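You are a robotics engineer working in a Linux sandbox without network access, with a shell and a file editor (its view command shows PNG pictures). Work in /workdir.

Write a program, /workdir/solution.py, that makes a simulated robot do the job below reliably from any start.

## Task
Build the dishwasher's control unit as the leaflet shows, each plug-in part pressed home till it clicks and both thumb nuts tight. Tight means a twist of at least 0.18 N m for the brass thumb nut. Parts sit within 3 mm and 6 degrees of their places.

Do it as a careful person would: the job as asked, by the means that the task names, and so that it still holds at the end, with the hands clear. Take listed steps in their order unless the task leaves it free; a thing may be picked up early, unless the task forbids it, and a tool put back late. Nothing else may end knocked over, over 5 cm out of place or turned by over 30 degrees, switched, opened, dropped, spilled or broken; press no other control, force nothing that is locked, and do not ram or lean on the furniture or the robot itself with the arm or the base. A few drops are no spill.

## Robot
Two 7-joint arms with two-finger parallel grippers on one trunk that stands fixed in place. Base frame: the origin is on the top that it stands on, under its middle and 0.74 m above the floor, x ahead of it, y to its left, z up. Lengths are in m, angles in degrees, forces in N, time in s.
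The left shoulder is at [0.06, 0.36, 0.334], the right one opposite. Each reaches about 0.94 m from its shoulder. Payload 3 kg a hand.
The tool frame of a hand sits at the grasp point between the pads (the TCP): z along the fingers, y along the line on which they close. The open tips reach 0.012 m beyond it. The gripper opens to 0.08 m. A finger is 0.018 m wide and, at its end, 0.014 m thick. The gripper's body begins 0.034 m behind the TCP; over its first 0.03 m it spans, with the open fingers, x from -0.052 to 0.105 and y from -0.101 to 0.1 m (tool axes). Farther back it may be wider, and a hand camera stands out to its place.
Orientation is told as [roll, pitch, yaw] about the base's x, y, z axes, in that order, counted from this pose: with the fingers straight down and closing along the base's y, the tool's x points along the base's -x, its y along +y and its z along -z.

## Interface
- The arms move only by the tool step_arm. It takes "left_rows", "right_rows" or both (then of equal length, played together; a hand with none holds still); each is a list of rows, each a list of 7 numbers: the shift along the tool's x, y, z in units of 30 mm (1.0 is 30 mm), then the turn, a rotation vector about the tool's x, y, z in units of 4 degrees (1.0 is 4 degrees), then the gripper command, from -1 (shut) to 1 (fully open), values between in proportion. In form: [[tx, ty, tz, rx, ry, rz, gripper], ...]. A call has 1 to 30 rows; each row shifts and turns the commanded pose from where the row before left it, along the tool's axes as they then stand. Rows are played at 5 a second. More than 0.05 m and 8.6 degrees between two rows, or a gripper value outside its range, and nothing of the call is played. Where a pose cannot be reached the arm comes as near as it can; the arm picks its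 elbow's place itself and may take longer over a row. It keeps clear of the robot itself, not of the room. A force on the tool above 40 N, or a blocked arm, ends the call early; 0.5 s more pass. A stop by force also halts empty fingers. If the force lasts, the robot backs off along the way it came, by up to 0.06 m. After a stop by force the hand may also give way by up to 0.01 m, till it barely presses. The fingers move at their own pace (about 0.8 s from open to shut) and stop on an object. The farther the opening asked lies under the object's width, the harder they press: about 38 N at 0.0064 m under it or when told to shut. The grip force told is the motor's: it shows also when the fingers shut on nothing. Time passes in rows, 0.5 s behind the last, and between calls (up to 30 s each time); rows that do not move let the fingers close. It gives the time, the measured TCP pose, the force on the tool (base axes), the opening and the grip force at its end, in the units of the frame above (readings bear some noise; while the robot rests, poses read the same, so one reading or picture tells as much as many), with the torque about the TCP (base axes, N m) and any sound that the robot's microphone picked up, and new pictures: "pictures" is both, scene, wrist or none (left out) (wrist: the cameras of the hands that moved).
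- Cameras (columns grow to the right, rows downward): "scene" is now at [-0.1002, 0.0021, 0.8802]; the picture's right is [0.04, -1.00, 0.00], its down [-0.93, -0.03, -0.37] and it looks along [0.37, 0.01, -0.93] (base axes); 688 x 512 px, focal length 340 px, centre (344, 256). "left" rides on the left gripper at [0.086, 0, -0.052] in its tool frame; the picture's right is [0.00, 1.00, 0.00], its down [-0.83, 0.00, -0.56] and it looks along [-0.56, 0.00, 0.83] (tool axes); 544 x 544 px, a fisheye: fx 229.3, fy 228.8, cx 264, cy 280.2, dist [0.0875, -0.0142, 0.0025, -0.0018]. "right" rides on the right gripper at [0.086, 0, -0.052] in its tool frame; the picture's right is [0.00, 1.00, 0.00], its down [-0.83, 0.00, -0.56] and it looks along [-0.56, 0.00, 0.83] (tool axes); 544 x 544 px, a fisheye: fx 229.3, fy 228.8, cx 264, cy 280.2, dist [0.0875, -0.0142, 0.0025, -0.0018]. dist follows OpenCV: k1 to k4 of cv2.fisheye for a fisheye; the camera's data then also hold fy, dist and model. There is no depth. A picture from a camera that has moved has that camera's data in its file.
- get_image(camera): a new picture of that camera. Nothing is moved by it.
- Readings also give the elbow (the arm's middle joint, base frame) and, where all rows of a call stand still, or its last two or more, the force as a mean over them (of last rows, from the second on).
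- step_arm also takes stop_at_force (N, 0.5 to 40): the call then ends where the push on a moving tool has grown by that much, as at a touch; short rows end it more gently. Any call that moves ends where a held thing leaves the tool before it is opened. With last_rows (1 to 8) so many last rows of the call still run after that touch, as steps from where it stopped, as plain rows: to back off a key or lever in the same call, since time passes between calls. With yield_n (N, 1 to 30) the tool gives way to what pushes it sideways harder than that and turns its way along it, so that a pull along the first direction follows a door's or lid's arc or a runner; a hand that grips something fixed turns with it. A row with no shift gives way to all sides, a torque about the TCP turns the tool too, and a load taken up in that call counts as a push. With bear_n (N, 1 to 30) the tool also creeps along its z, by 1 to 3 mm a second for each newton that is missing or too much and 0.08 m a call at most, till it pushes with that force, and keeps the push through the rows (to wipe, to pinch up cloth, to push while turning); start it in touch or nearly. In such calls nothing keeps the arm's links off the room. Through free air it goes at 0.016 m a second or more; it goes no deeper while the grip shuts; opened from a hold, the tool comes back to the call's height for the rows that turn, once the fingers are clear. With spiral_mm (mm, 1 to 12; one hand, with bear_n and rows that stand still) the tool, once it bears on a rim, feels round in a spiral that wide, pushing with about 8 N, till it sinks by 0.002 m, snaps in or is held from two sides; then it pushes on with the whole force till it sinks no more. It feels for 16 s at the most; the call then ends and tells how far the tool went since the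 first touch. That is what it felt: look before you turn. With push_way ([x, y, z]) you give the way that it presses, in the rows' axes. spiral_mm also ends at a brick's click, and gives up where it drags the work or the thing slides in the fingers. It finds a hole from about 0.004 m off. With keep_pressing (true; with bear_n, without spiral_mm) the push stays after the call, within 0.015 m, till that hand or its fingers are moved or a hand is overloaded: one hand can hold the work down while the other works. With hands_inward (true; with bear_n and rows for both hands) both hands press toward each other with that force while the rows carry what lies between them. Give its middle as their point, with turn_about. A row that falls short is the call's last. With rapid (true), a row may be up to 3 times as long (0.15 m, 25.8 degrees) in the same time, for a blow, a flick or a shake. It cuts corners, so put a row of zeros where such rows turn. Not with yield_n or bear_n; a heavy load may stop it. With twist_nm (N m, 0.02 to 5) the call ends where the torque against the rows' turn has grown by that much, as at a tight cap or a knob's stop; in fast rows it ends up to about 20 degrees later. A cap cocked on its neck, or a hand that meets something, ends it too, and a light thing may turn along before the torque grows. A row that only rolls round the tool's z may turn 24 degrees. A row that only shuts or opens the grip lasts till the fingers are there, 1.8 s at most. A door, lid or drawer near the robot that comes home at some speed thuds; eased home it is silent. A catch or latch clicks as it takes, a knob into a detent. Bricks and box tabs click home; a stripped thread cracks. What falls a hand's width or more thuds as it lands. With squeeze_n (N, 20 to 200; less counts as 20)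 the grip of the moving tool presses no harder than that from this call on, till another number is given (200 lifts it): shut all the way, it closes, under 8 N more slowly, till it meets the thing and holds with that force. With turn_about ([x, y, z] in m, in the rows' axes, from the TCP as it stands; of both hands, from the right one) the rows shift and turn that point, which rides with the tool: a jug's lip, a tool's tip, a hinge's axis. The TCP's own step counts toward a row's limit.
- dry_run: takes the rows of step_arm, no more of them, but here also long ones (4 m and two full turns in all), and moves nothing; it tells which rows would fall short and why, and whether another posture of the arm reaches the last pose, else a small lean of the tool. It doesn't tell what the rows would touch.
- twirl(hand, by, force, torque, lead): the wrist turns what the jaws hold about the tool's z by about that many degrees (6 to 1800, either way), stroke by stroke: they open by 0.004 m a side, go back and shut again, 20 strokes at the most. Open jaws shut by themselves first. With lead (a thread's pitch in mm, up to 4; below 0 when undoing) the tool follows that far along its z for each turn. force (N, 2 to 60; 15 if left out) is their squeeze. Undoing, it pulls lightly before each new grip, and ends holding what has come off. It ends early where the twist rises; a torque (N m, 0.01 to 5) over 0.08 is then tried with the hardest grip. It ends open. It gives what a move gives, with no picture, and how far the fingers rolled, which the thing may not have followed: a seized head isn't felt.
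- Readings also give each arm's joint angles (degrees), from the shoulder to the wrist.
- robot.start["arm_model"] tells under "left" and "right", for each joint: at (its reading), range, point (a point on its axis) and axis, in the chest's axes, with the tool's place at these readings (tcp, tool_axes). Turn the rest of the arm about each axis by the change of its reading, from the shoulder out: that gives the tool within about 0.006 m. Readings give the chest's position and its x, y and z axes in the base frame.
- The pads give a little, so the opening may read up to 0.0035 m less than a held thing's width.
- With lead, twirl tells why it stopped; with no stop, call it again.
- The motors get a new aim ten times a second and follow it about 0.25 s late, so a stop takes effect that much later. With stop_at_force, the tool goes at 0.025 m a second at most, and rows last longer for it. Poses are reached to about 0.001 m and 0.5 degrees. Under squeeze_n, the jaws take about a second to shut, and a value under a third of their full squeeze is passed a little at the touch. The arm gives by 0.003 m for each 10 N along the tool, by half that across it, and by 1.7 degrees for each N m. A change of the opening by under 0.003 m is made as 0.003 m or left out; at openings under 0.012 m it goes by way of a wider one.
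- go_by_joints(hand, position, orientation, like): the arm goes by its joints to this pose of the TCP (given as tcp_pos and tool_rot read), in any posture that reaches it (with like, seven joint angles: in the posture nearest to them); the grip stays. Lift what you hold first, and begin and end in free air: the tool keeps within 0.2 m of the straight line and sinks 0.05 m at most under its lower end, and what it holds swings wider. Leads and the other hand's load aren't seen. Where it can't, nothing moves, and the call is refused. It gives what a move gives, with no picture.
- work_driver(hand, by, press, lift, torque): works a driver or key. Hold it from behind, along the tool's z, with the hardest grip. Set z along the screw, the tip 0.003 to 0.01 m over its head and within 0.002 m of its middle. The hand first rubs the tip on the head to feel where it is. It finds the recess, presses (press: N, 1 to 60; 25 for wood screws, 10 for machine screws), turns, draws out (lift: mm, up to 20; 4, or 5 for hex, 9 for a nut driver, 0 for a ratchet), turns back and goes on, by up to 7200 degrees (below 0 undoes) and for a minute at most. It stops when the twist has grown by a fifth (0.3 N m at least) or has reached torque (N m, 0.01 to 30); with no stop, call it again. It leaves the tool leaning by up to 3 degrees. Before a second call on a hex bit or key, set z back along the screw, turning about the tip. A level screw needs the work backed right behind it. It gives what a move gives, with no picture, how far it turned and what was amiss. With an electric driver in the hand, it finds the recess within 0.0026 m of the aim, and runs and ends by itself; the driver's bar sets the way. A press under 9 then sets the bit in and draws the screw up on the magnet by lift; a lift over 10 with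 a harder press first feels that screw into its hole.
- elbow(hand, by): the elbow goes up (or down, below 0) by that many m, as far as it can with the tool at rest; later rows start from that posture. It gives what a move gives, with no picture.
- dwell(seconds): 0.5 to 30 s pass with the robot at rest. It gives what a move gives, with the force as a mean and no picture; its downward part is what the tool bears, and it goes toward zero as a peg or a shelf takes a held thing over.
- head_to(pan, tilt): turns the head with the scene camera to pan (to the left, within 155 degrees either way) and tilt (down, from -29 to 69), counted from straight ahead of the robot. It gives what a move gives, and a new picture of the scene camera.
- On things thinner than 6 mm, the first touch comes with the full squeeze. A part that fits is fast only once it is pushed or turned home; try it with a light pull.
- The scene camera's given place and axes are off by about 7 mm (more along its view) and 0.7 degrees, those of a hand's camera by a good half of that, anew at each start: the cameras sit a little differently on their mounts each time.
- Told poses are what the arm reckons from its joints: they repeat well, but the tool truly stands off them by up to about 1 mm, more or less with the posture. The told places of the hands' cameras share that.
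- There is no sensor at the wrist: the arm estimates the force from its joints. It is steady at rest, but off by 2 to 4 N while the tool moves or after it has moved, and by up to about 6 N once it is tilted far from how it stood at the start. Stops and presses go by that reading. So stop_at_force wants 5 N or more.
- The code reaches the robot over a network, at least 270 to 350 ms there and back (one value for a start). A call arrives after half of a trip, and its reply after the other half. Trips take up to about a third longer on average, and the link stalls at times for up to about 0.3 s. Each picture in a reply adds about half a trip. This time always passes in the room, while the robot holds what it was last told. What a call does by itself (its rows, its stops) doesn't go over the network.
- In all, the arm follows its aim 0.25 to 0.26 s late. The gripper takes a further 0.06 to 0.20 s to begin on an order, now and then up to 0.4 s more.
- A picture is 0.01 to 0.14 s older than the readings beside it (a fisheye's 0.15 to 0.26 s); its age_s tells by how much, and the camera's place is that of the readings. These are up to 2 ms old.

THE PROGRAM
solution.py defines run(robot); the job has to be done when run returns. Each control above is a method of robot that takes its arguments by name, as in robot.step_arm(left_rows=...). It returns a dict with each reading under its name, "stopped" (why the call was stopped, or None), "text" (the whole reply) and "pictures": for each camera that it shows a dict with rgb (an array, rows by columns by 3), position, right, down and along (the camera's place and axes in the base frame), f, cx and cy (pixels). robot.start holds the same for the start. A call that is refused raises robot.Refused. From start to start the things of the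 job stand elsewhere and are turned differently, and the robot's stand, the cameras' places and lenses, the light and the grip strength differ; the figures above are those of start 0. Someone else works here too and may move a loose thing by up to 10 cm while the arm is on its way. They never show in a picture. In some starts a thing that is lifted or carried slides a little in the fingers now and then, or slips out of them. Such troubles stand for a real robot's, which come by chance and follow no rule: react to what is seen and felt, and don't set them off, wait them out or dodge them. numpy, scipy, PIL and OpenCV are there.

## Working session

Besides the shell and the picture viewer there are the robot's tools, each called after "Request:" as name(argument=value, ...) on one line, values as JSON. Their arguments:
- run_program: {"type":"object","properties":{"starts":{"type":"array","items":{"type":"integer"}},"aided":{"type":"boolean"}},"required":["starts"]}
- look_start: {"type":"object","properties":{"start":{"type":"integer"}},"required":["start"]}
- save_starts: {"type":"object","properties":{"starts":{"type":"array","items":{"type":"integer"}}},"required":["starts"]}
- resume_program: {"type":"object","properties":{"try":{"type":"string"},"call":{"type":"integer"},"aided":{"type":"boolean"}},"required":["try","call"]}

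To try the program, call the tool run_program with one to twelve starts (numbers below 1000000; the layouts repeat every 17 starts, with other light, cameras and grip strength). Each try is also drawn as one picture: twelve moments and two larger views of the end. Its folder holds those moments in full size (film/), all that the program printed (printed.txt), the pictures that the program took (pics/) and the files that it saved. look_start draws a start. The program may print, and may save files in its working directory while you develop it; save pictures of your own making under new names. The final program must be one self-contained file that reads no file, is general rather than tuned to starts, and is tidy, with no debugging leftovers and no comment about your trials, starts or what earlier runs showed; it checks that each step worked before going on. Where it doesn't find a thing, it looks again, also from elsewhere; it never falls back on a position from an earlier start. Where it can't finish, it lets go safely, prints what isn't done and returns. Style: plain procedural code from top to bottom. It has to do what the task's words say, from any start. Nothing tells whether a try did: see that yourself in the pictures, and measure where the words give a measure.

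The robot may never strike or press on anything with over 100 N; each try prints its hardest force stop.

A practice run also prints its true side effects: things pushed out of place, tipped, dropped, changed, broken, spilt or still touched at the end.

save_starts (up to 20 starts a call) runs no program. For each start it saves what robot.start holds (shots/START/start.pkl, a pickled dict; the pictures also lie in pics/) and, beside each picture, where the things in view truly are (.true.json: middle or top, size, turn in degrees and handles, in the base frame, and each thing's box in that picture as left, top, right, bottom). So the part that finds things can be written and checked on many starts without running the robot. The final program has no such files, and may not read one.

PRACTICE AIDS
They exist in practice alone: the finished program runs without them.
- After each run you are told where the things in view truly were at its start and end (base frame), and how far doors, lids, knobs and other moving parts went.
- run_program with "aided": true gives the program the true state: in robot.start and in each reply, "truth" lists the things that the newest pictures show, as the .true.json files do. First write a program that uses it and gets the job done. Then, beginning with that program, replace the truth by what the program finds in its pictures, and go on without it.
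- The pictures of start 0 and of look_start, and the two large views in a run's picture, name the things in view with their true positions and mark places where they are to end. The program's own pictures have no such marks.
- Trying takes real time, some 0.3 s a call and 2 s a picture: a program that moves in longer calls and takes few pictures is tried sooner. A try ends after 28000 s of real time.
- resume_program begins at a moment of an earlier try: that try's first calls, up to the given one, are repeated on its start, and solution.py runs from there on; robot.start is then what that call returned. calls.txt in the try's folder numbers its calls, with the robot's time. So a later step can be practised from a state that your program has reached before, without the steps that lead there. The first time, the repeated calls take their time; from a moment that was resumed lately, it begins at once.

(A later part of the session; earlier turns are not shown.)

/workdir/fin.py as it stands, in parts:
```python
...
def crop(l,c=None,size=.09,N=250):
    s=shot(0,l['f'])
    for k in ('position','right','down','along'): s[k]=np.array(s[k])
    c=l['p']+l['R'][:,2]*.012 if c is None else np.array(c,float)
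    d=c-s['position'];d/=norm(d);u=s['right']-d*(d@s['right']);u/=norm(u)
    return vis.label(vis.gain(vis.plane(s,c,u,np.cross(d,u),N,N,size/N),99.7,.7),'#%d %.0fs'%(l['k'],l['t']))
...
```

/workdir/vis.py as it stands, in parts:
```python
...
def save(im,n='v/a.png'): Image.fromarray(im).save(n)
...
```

View /workdir/v/end0.png

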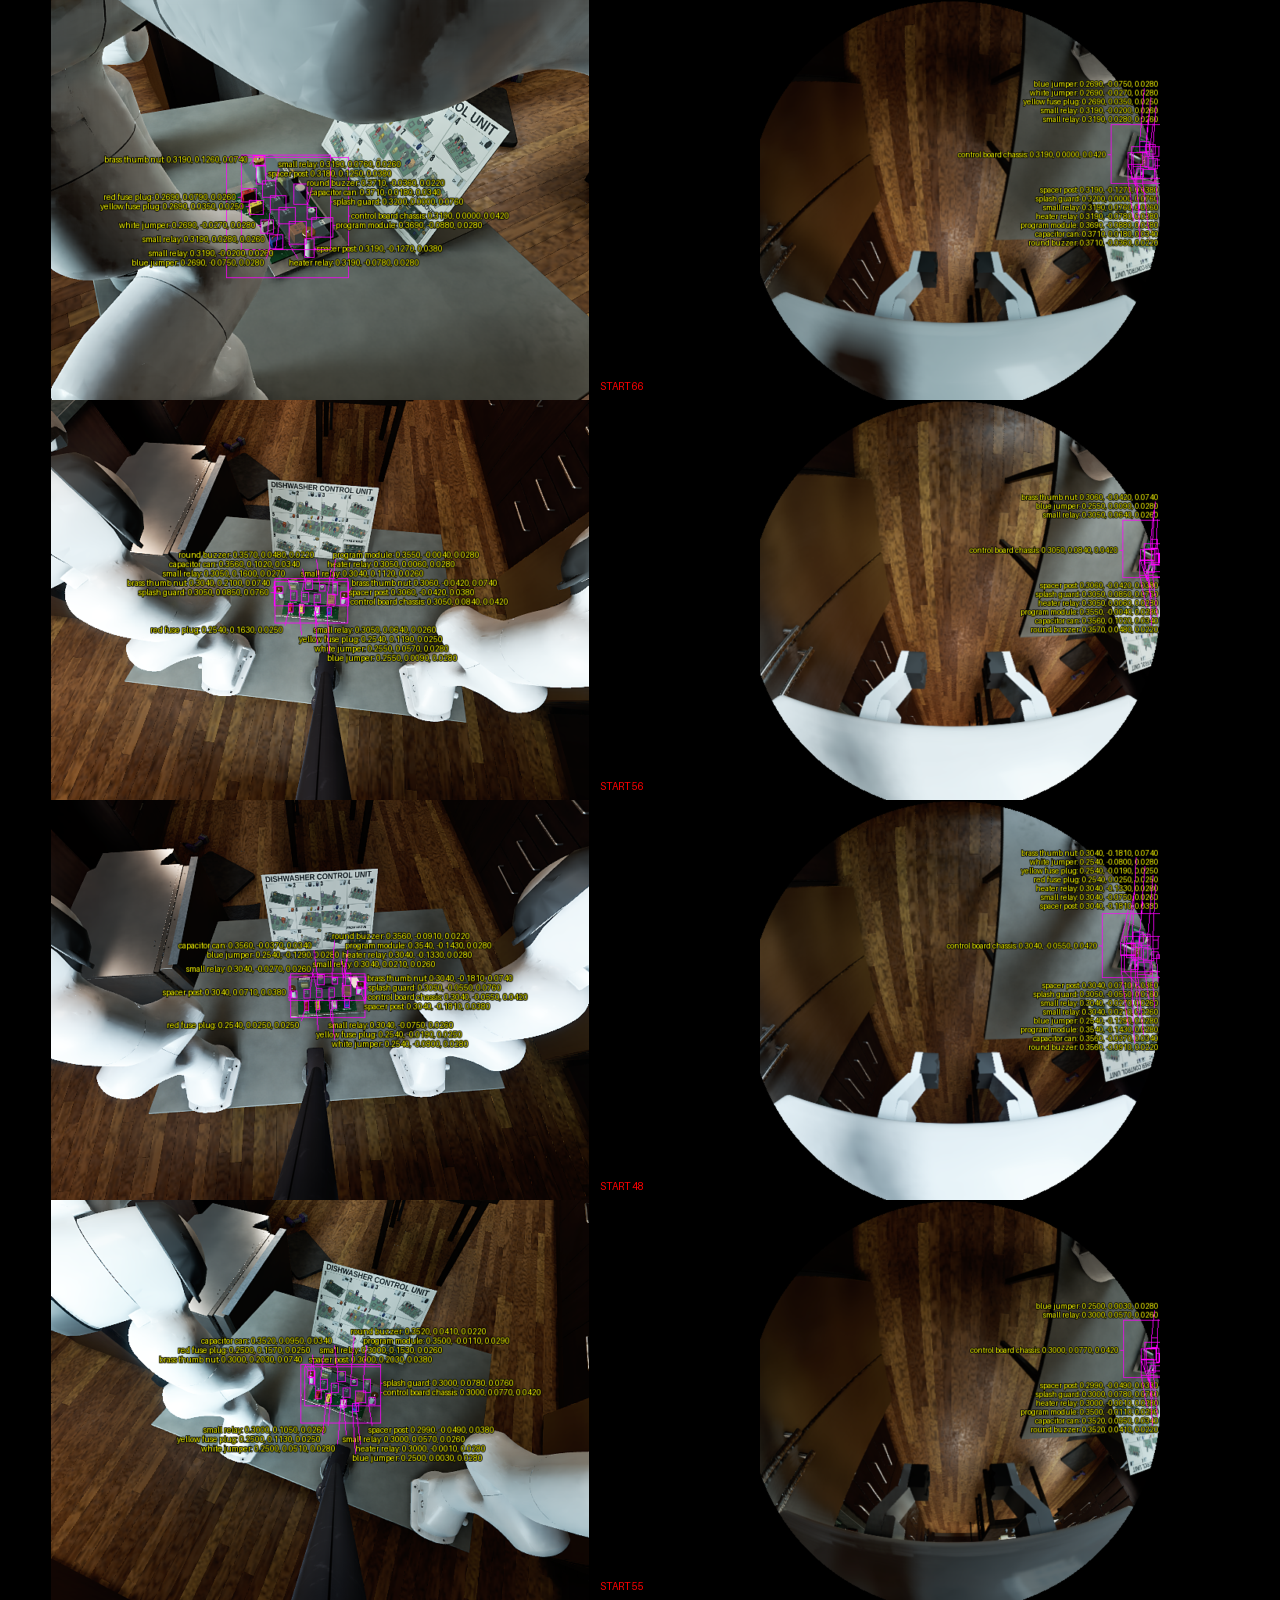

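View /workdir/v/end1.png

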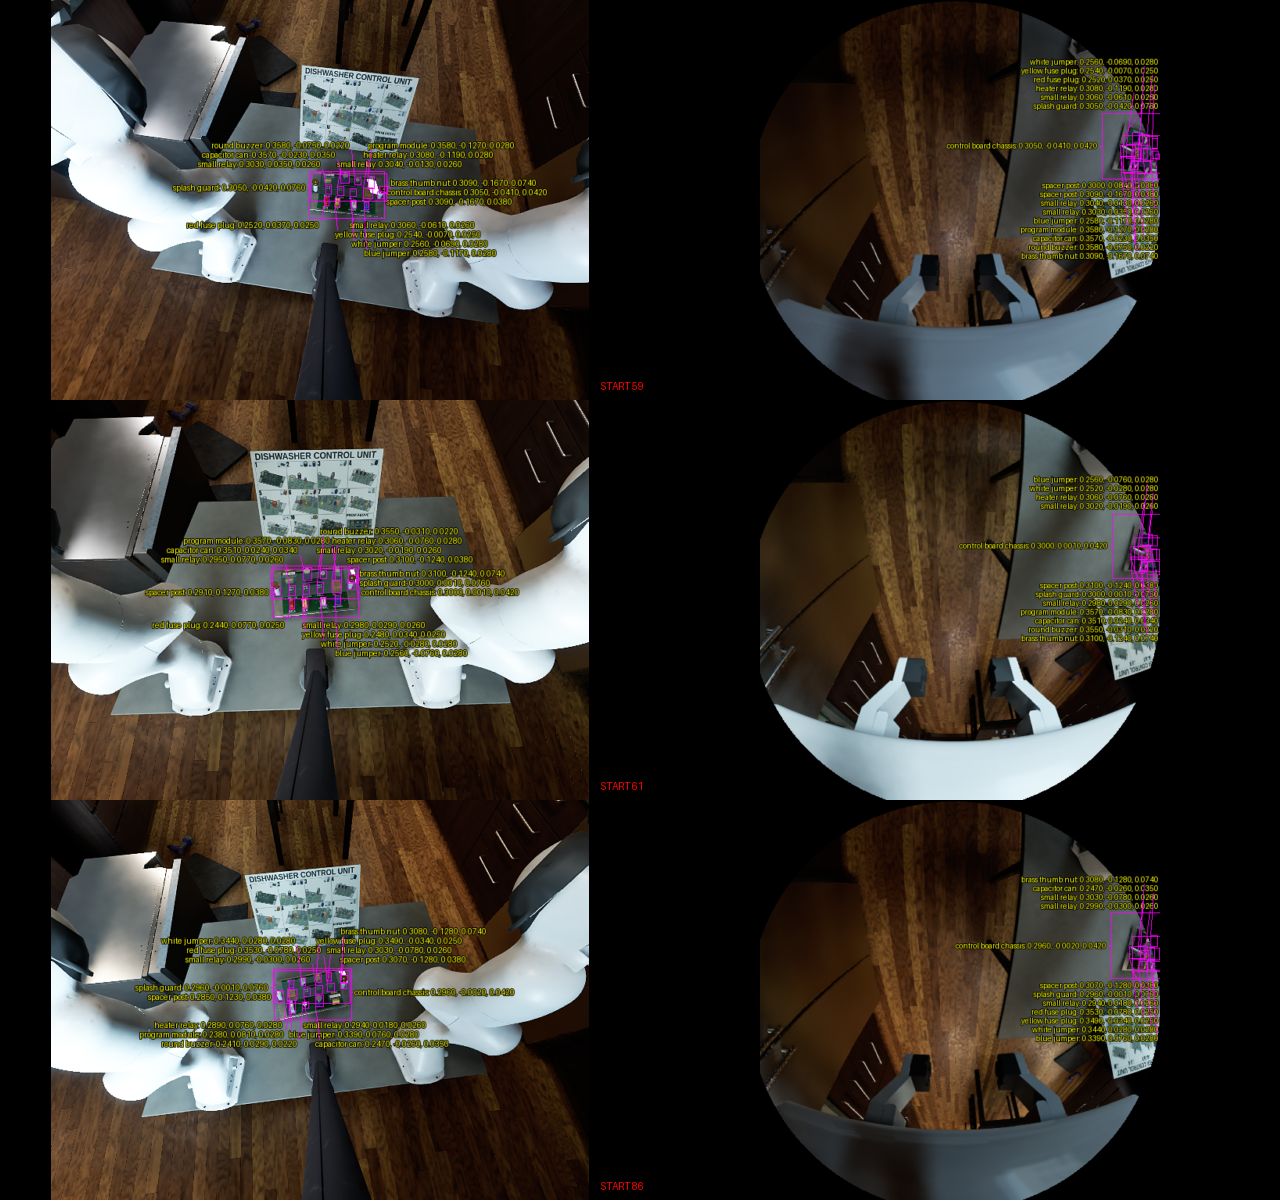

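View /workdir/v/end2.png

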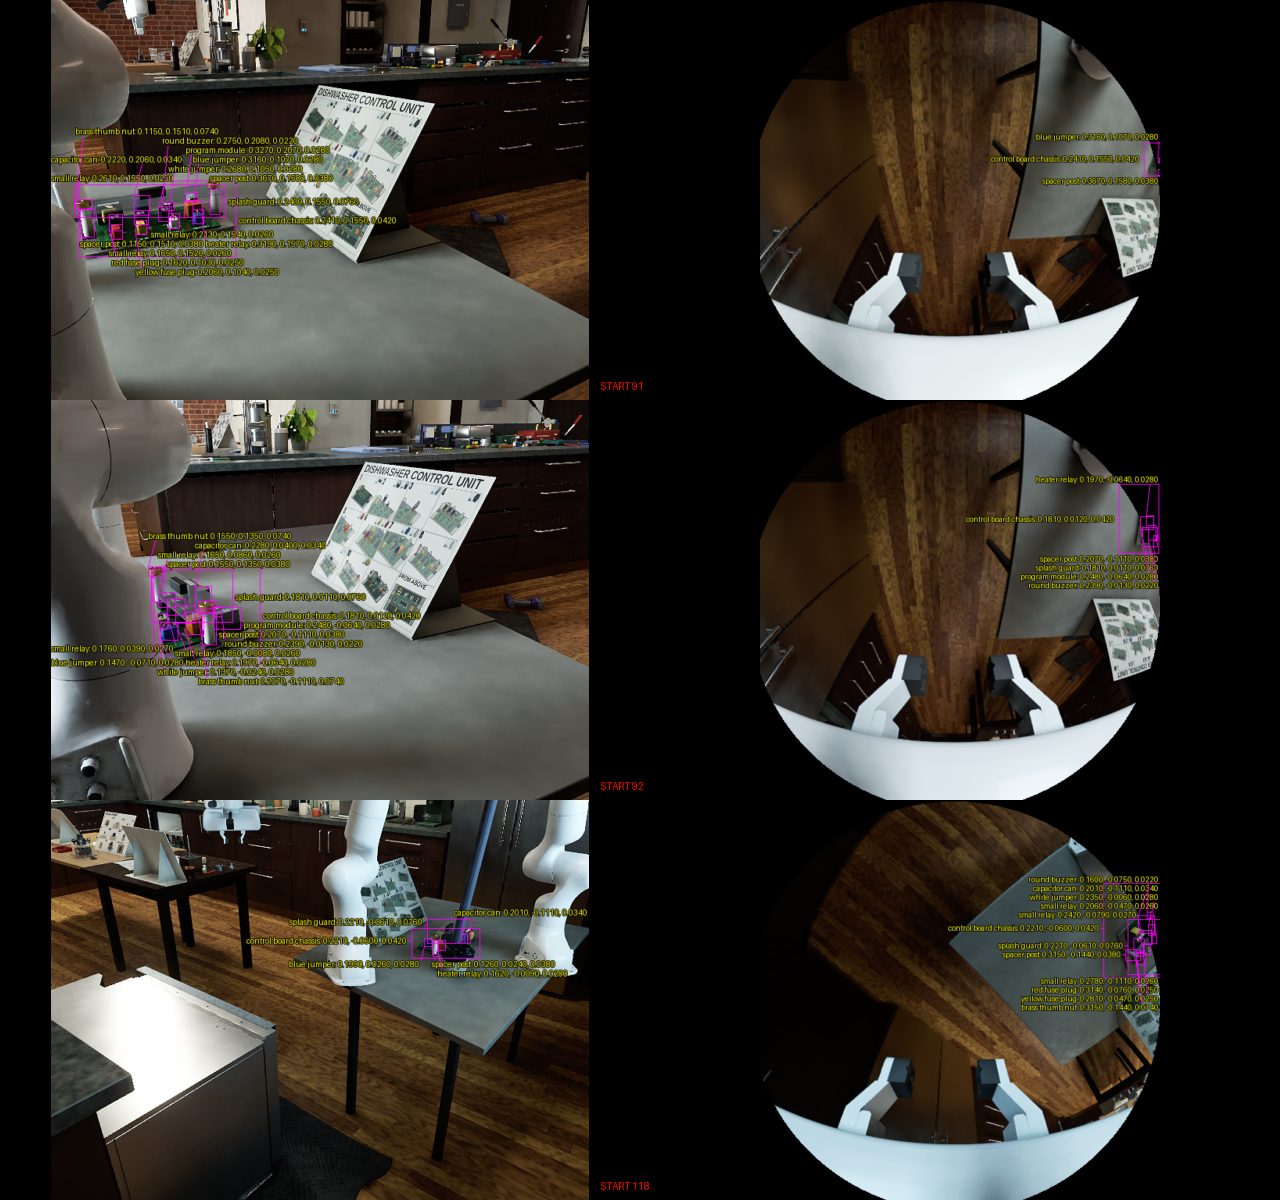

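```bash
cd /workdir; for s in 66 48 55 59 61 91 118; do echo == $s; ls runs/028_start$s/pics | grep png | tail -n 4 | tr '\n' ' '; echo; tail -n 14 runs/028_start$s/calls.txt | cut -c1-170; done | head -80; grep -n "def run" -A70 solution.py | tail -75
```

```text
== 66
656_left.png 659_left.png 665_left.png 691_left.png 
618 1573.7 s twirl
619 1576.9 s step_arm
620 1581.5 s step_arm
621 1594.8 s twirl
622 1597.0 s step_arm
623 1608.9 s twirl
624 1610.0 s step_arm
625 1611.2 s step_arm
626 1612.5 s step_arm
627 1613.9 s step_arm
628 1615.1 s step_arm
629 1615.4 s get_image
630 1619.0 s go_by_joints
631 1621.7 s go_by_joints
== 48
798_left.png 801_left.png 807_left.png 833_left.png 
752 1901.7 s twirl
753 1905.2 s step_arm
754 1909.7 s step_arm
755 1921.7 s twirl
756 1922.9 s step_arm
757 1934.8 s twirl
758 1936.0 s step_arm
759 1937.5 s step_arm
760 1939.1 s step_arm
761 1940.3 s step_arm
762 1941.5 s step_arm
763 1941.8 s get_image
764 1945.4 s go_by_joints
765 1947.9 s go_by_joints
== 55
743_right.png 749_left.png 756_left.png 783_left.png 
709 1797.3 s twirl
710 1800.7 s step_arm
711 1805.2 s step_arm
712 1818.1 s twirl
713 1819.7 s step_arm
714 1833.5 s twirl
715 1835.1 s step_arm
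716 1836.5 s step_arm
717 1838.9 s step_arm
718 1840.3 s step_arm
719 1841.5 s step_arm
720 1841.8 s get_image
721 1844.8 s go_by_joints
722 1847.7 s go_by_joints
== 59
780_left.png 783_left.png 789_left.png 816_left.png 
739 1824.9 s twirl
740 1828.1 s step_arm
741 1832.7 s step_arm
742 1845.8 s twirl
743 1847.5 s step_arm
744 1863.2 s twirl
745 1864.1 s step_arm
746 1865.3 s step_arm
747 1867.5 s step_arm
748 1868.7 s step_arm
749 1869.9 s step_arm
750 1870.2 s get_image
751 1873.7 s go_by_joints
752 1876.8 s go_by_joints
== 61
919_right.png 923_right.png 930_right.png 952_right.png 
872 2186.6 s step_arm
873 2226.1 s twirl
874 2227.2 s step_arm
875 2240.7 s twirl
876 2242.2 s step_arm
877 2255.3 s twirl
878 2256.8 s step_arm
879 2258.1 s step_arm
880 2260.3 s step_arm
881 2261.6 s step_arm
882 2262.9 s step_arm
883 2263.3 s get_image
884 2267.9 s go_by_joints
885 2269.9 s go_by_joints
2215:def run(robot):
2216-    world.clear()
2217-    world.update(robot=robot, told=dict(robot.start), board=None, leaflet=None, active="left", pictures=[], taken=0,
2218-                 barred=[], empty=[], missed=[], searches=0, bumps=0, board_doubted=False, doubts=[],
2219-                 random=np.random.default_rng(1), load={hand: None for hand in HANDS},
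2220-                 grip={hand: 1.0 for hand in HANDS}, mount={hand: np.zeros(6) for hand in HANDS})
2221-    world.update(aim={hand: tcp(hand) for hand in HANDS}, in_air={hand: tcp(hand) for hand in HANDS})
2222-    world["steps"] = [(kind, seat) for kind in KINDS for seat in KINDS[kind]["seats"]]
2223-    world["parts"] = [dict(kind=kind, state="missing") for kind, _ in world["steps"]]
2224-    try:
2225-        build()
2226-    except (Stuck, robot.Refused) as reason:
2227-        print(f"Stopped: {reason}.")
2228-    withdraw()
2229-    for doubt in world["doubts"]:
2230-        print(f"Not sure: {doubt}.")
2231-    if world["steps"]:
2232-        print("Not done:", ", ".join(kind for kind, _ in world["steps"]))
2233-    else:
2234-        print("All parts are fitted.")
```

```bash
cd /workdir; python3 -c "
from PIL import Image, ImageDraw
import glob
ss=[66,56,48,55,59,61,91,92,118]
W=Image.new('RGB',(544*3,400*3))
for i,s in enumerate(ss):
    f=sorted(glob.glob(f'runs/028_start{s}/pics/*.png'),key=lambda p:int(p.split('/')[-1].split('_')[0]))[-1]
    im=Image.open(f).convert('RGB').crop((0,40,544,440))
    ImageDraw.Draw(im).text((5,5),f'START {s}',fill=(255,255,0))
    W.paste(im,(544*(i%3),400*(i//3)))
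W.save('v/last.png')
"; grep -l "Not sure" runs/028_start*/printed.txt; grep -c "Fitted" runs/028_start*/printed.txt; grep -c "slipped" runs/028_start*/printed.txt; grep -n "twirl\|twist_nm\|TIGHT" solution.py
```

```text
runs/028_start118/printed.txt:16
runs/028_start48/printed.txt:16
runs/028_start55/printed.txt:16
runs/028_start56/printed.txt:16
runs/028_start59/printed.txt:16
runs/028_start61/printed.txt:16
runs/028_start66/printed.txt:16
runs/028_start86/printed.txt:15
runs/028_start91/printed.txt:16
runs/028_start92/printed.txt:16
runs/028_start98/printed.txt:16
runs/028_start118/printed.txt:0
runs/028_start48/printed.txt:0
runs/028_start55/printed.txt:0
runs/028_start56/printed.txt:0
runs/028_start59/printed.txt:2
runs/028_start61/printed.txt:5
runs/028_start66/printed.txt:0
runs/028_start86/printed.txt:5
runs/028_start91/printed.txt:1
runs/028_start92/printed.txt:5
runs/028_start98/printed.txt:1
1794:TIGHT = 0.28
2007:        reply = command("twirl", hand=hand, by=540, lead=PITCH / MM, torque=TIGHT, force=30)
2035:    glide(hand, R=R @ turn(2, 15), twist_nm=1.6 * TIGHT)
```

View /workdir/v/last.png

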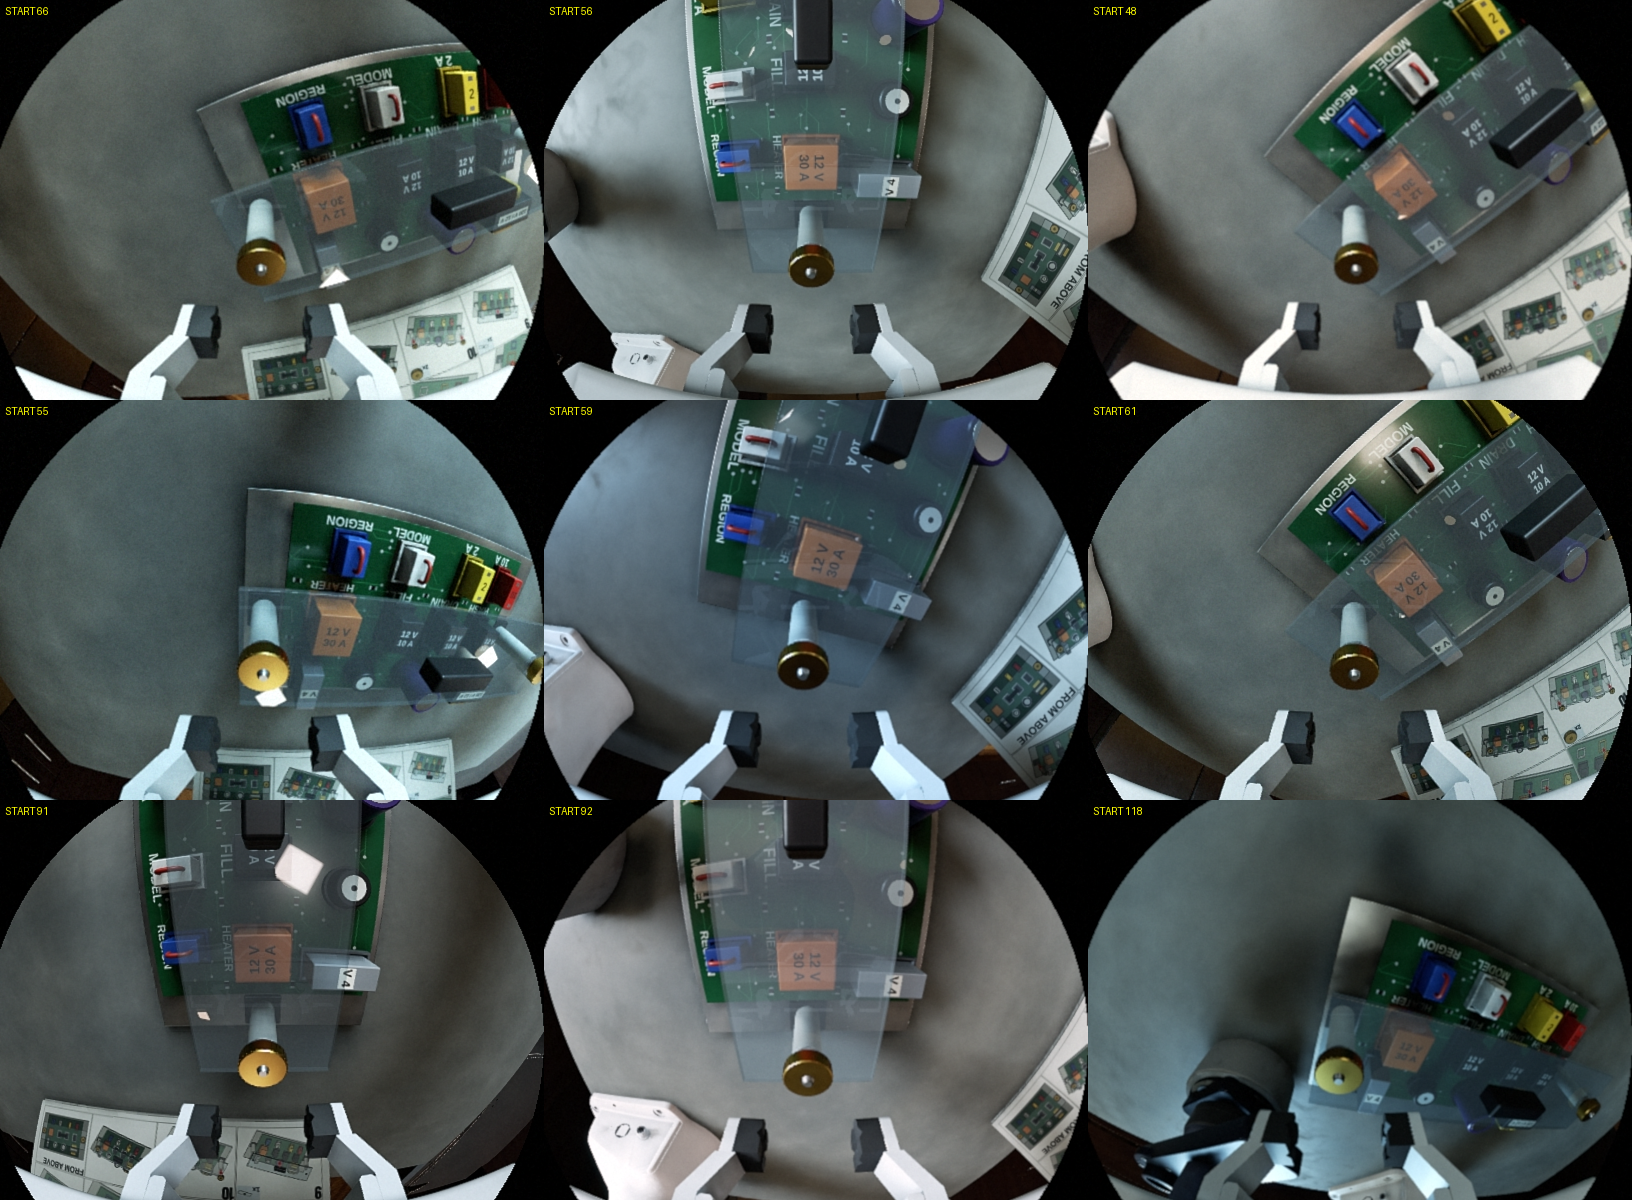

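```bash
cd /workdir; python3 -c "
from PIL import Image, ImageDraw
W=Image.new('RGB',(1500,420))
for i,(s,box) in enumerate([(48,(270,755,385,852)),(59,(290,755,405,852)),(61,(260,745,375,842))]):
    im=Image.open(f'runs/028_start{s}/film.png').convert('RGB').crop(box).resize((500,420),Image.LANCZOS)
    ImageDraw.Draw(im).text((5,5),f'START {s}',fill=(255,0,0))
    W.paste(im,(500*i,0))
W.save('v/first.png')
"; cmp solution.py runs/028_start66/solution.py && echo "same as tested"
```

```text
same as tested
```

View /workdir/v/first.png

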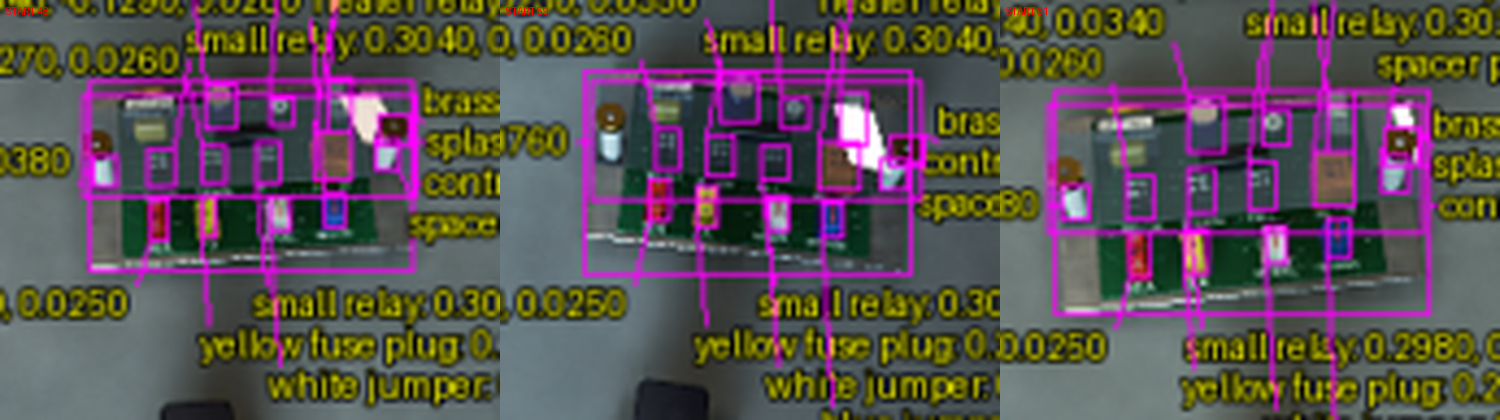

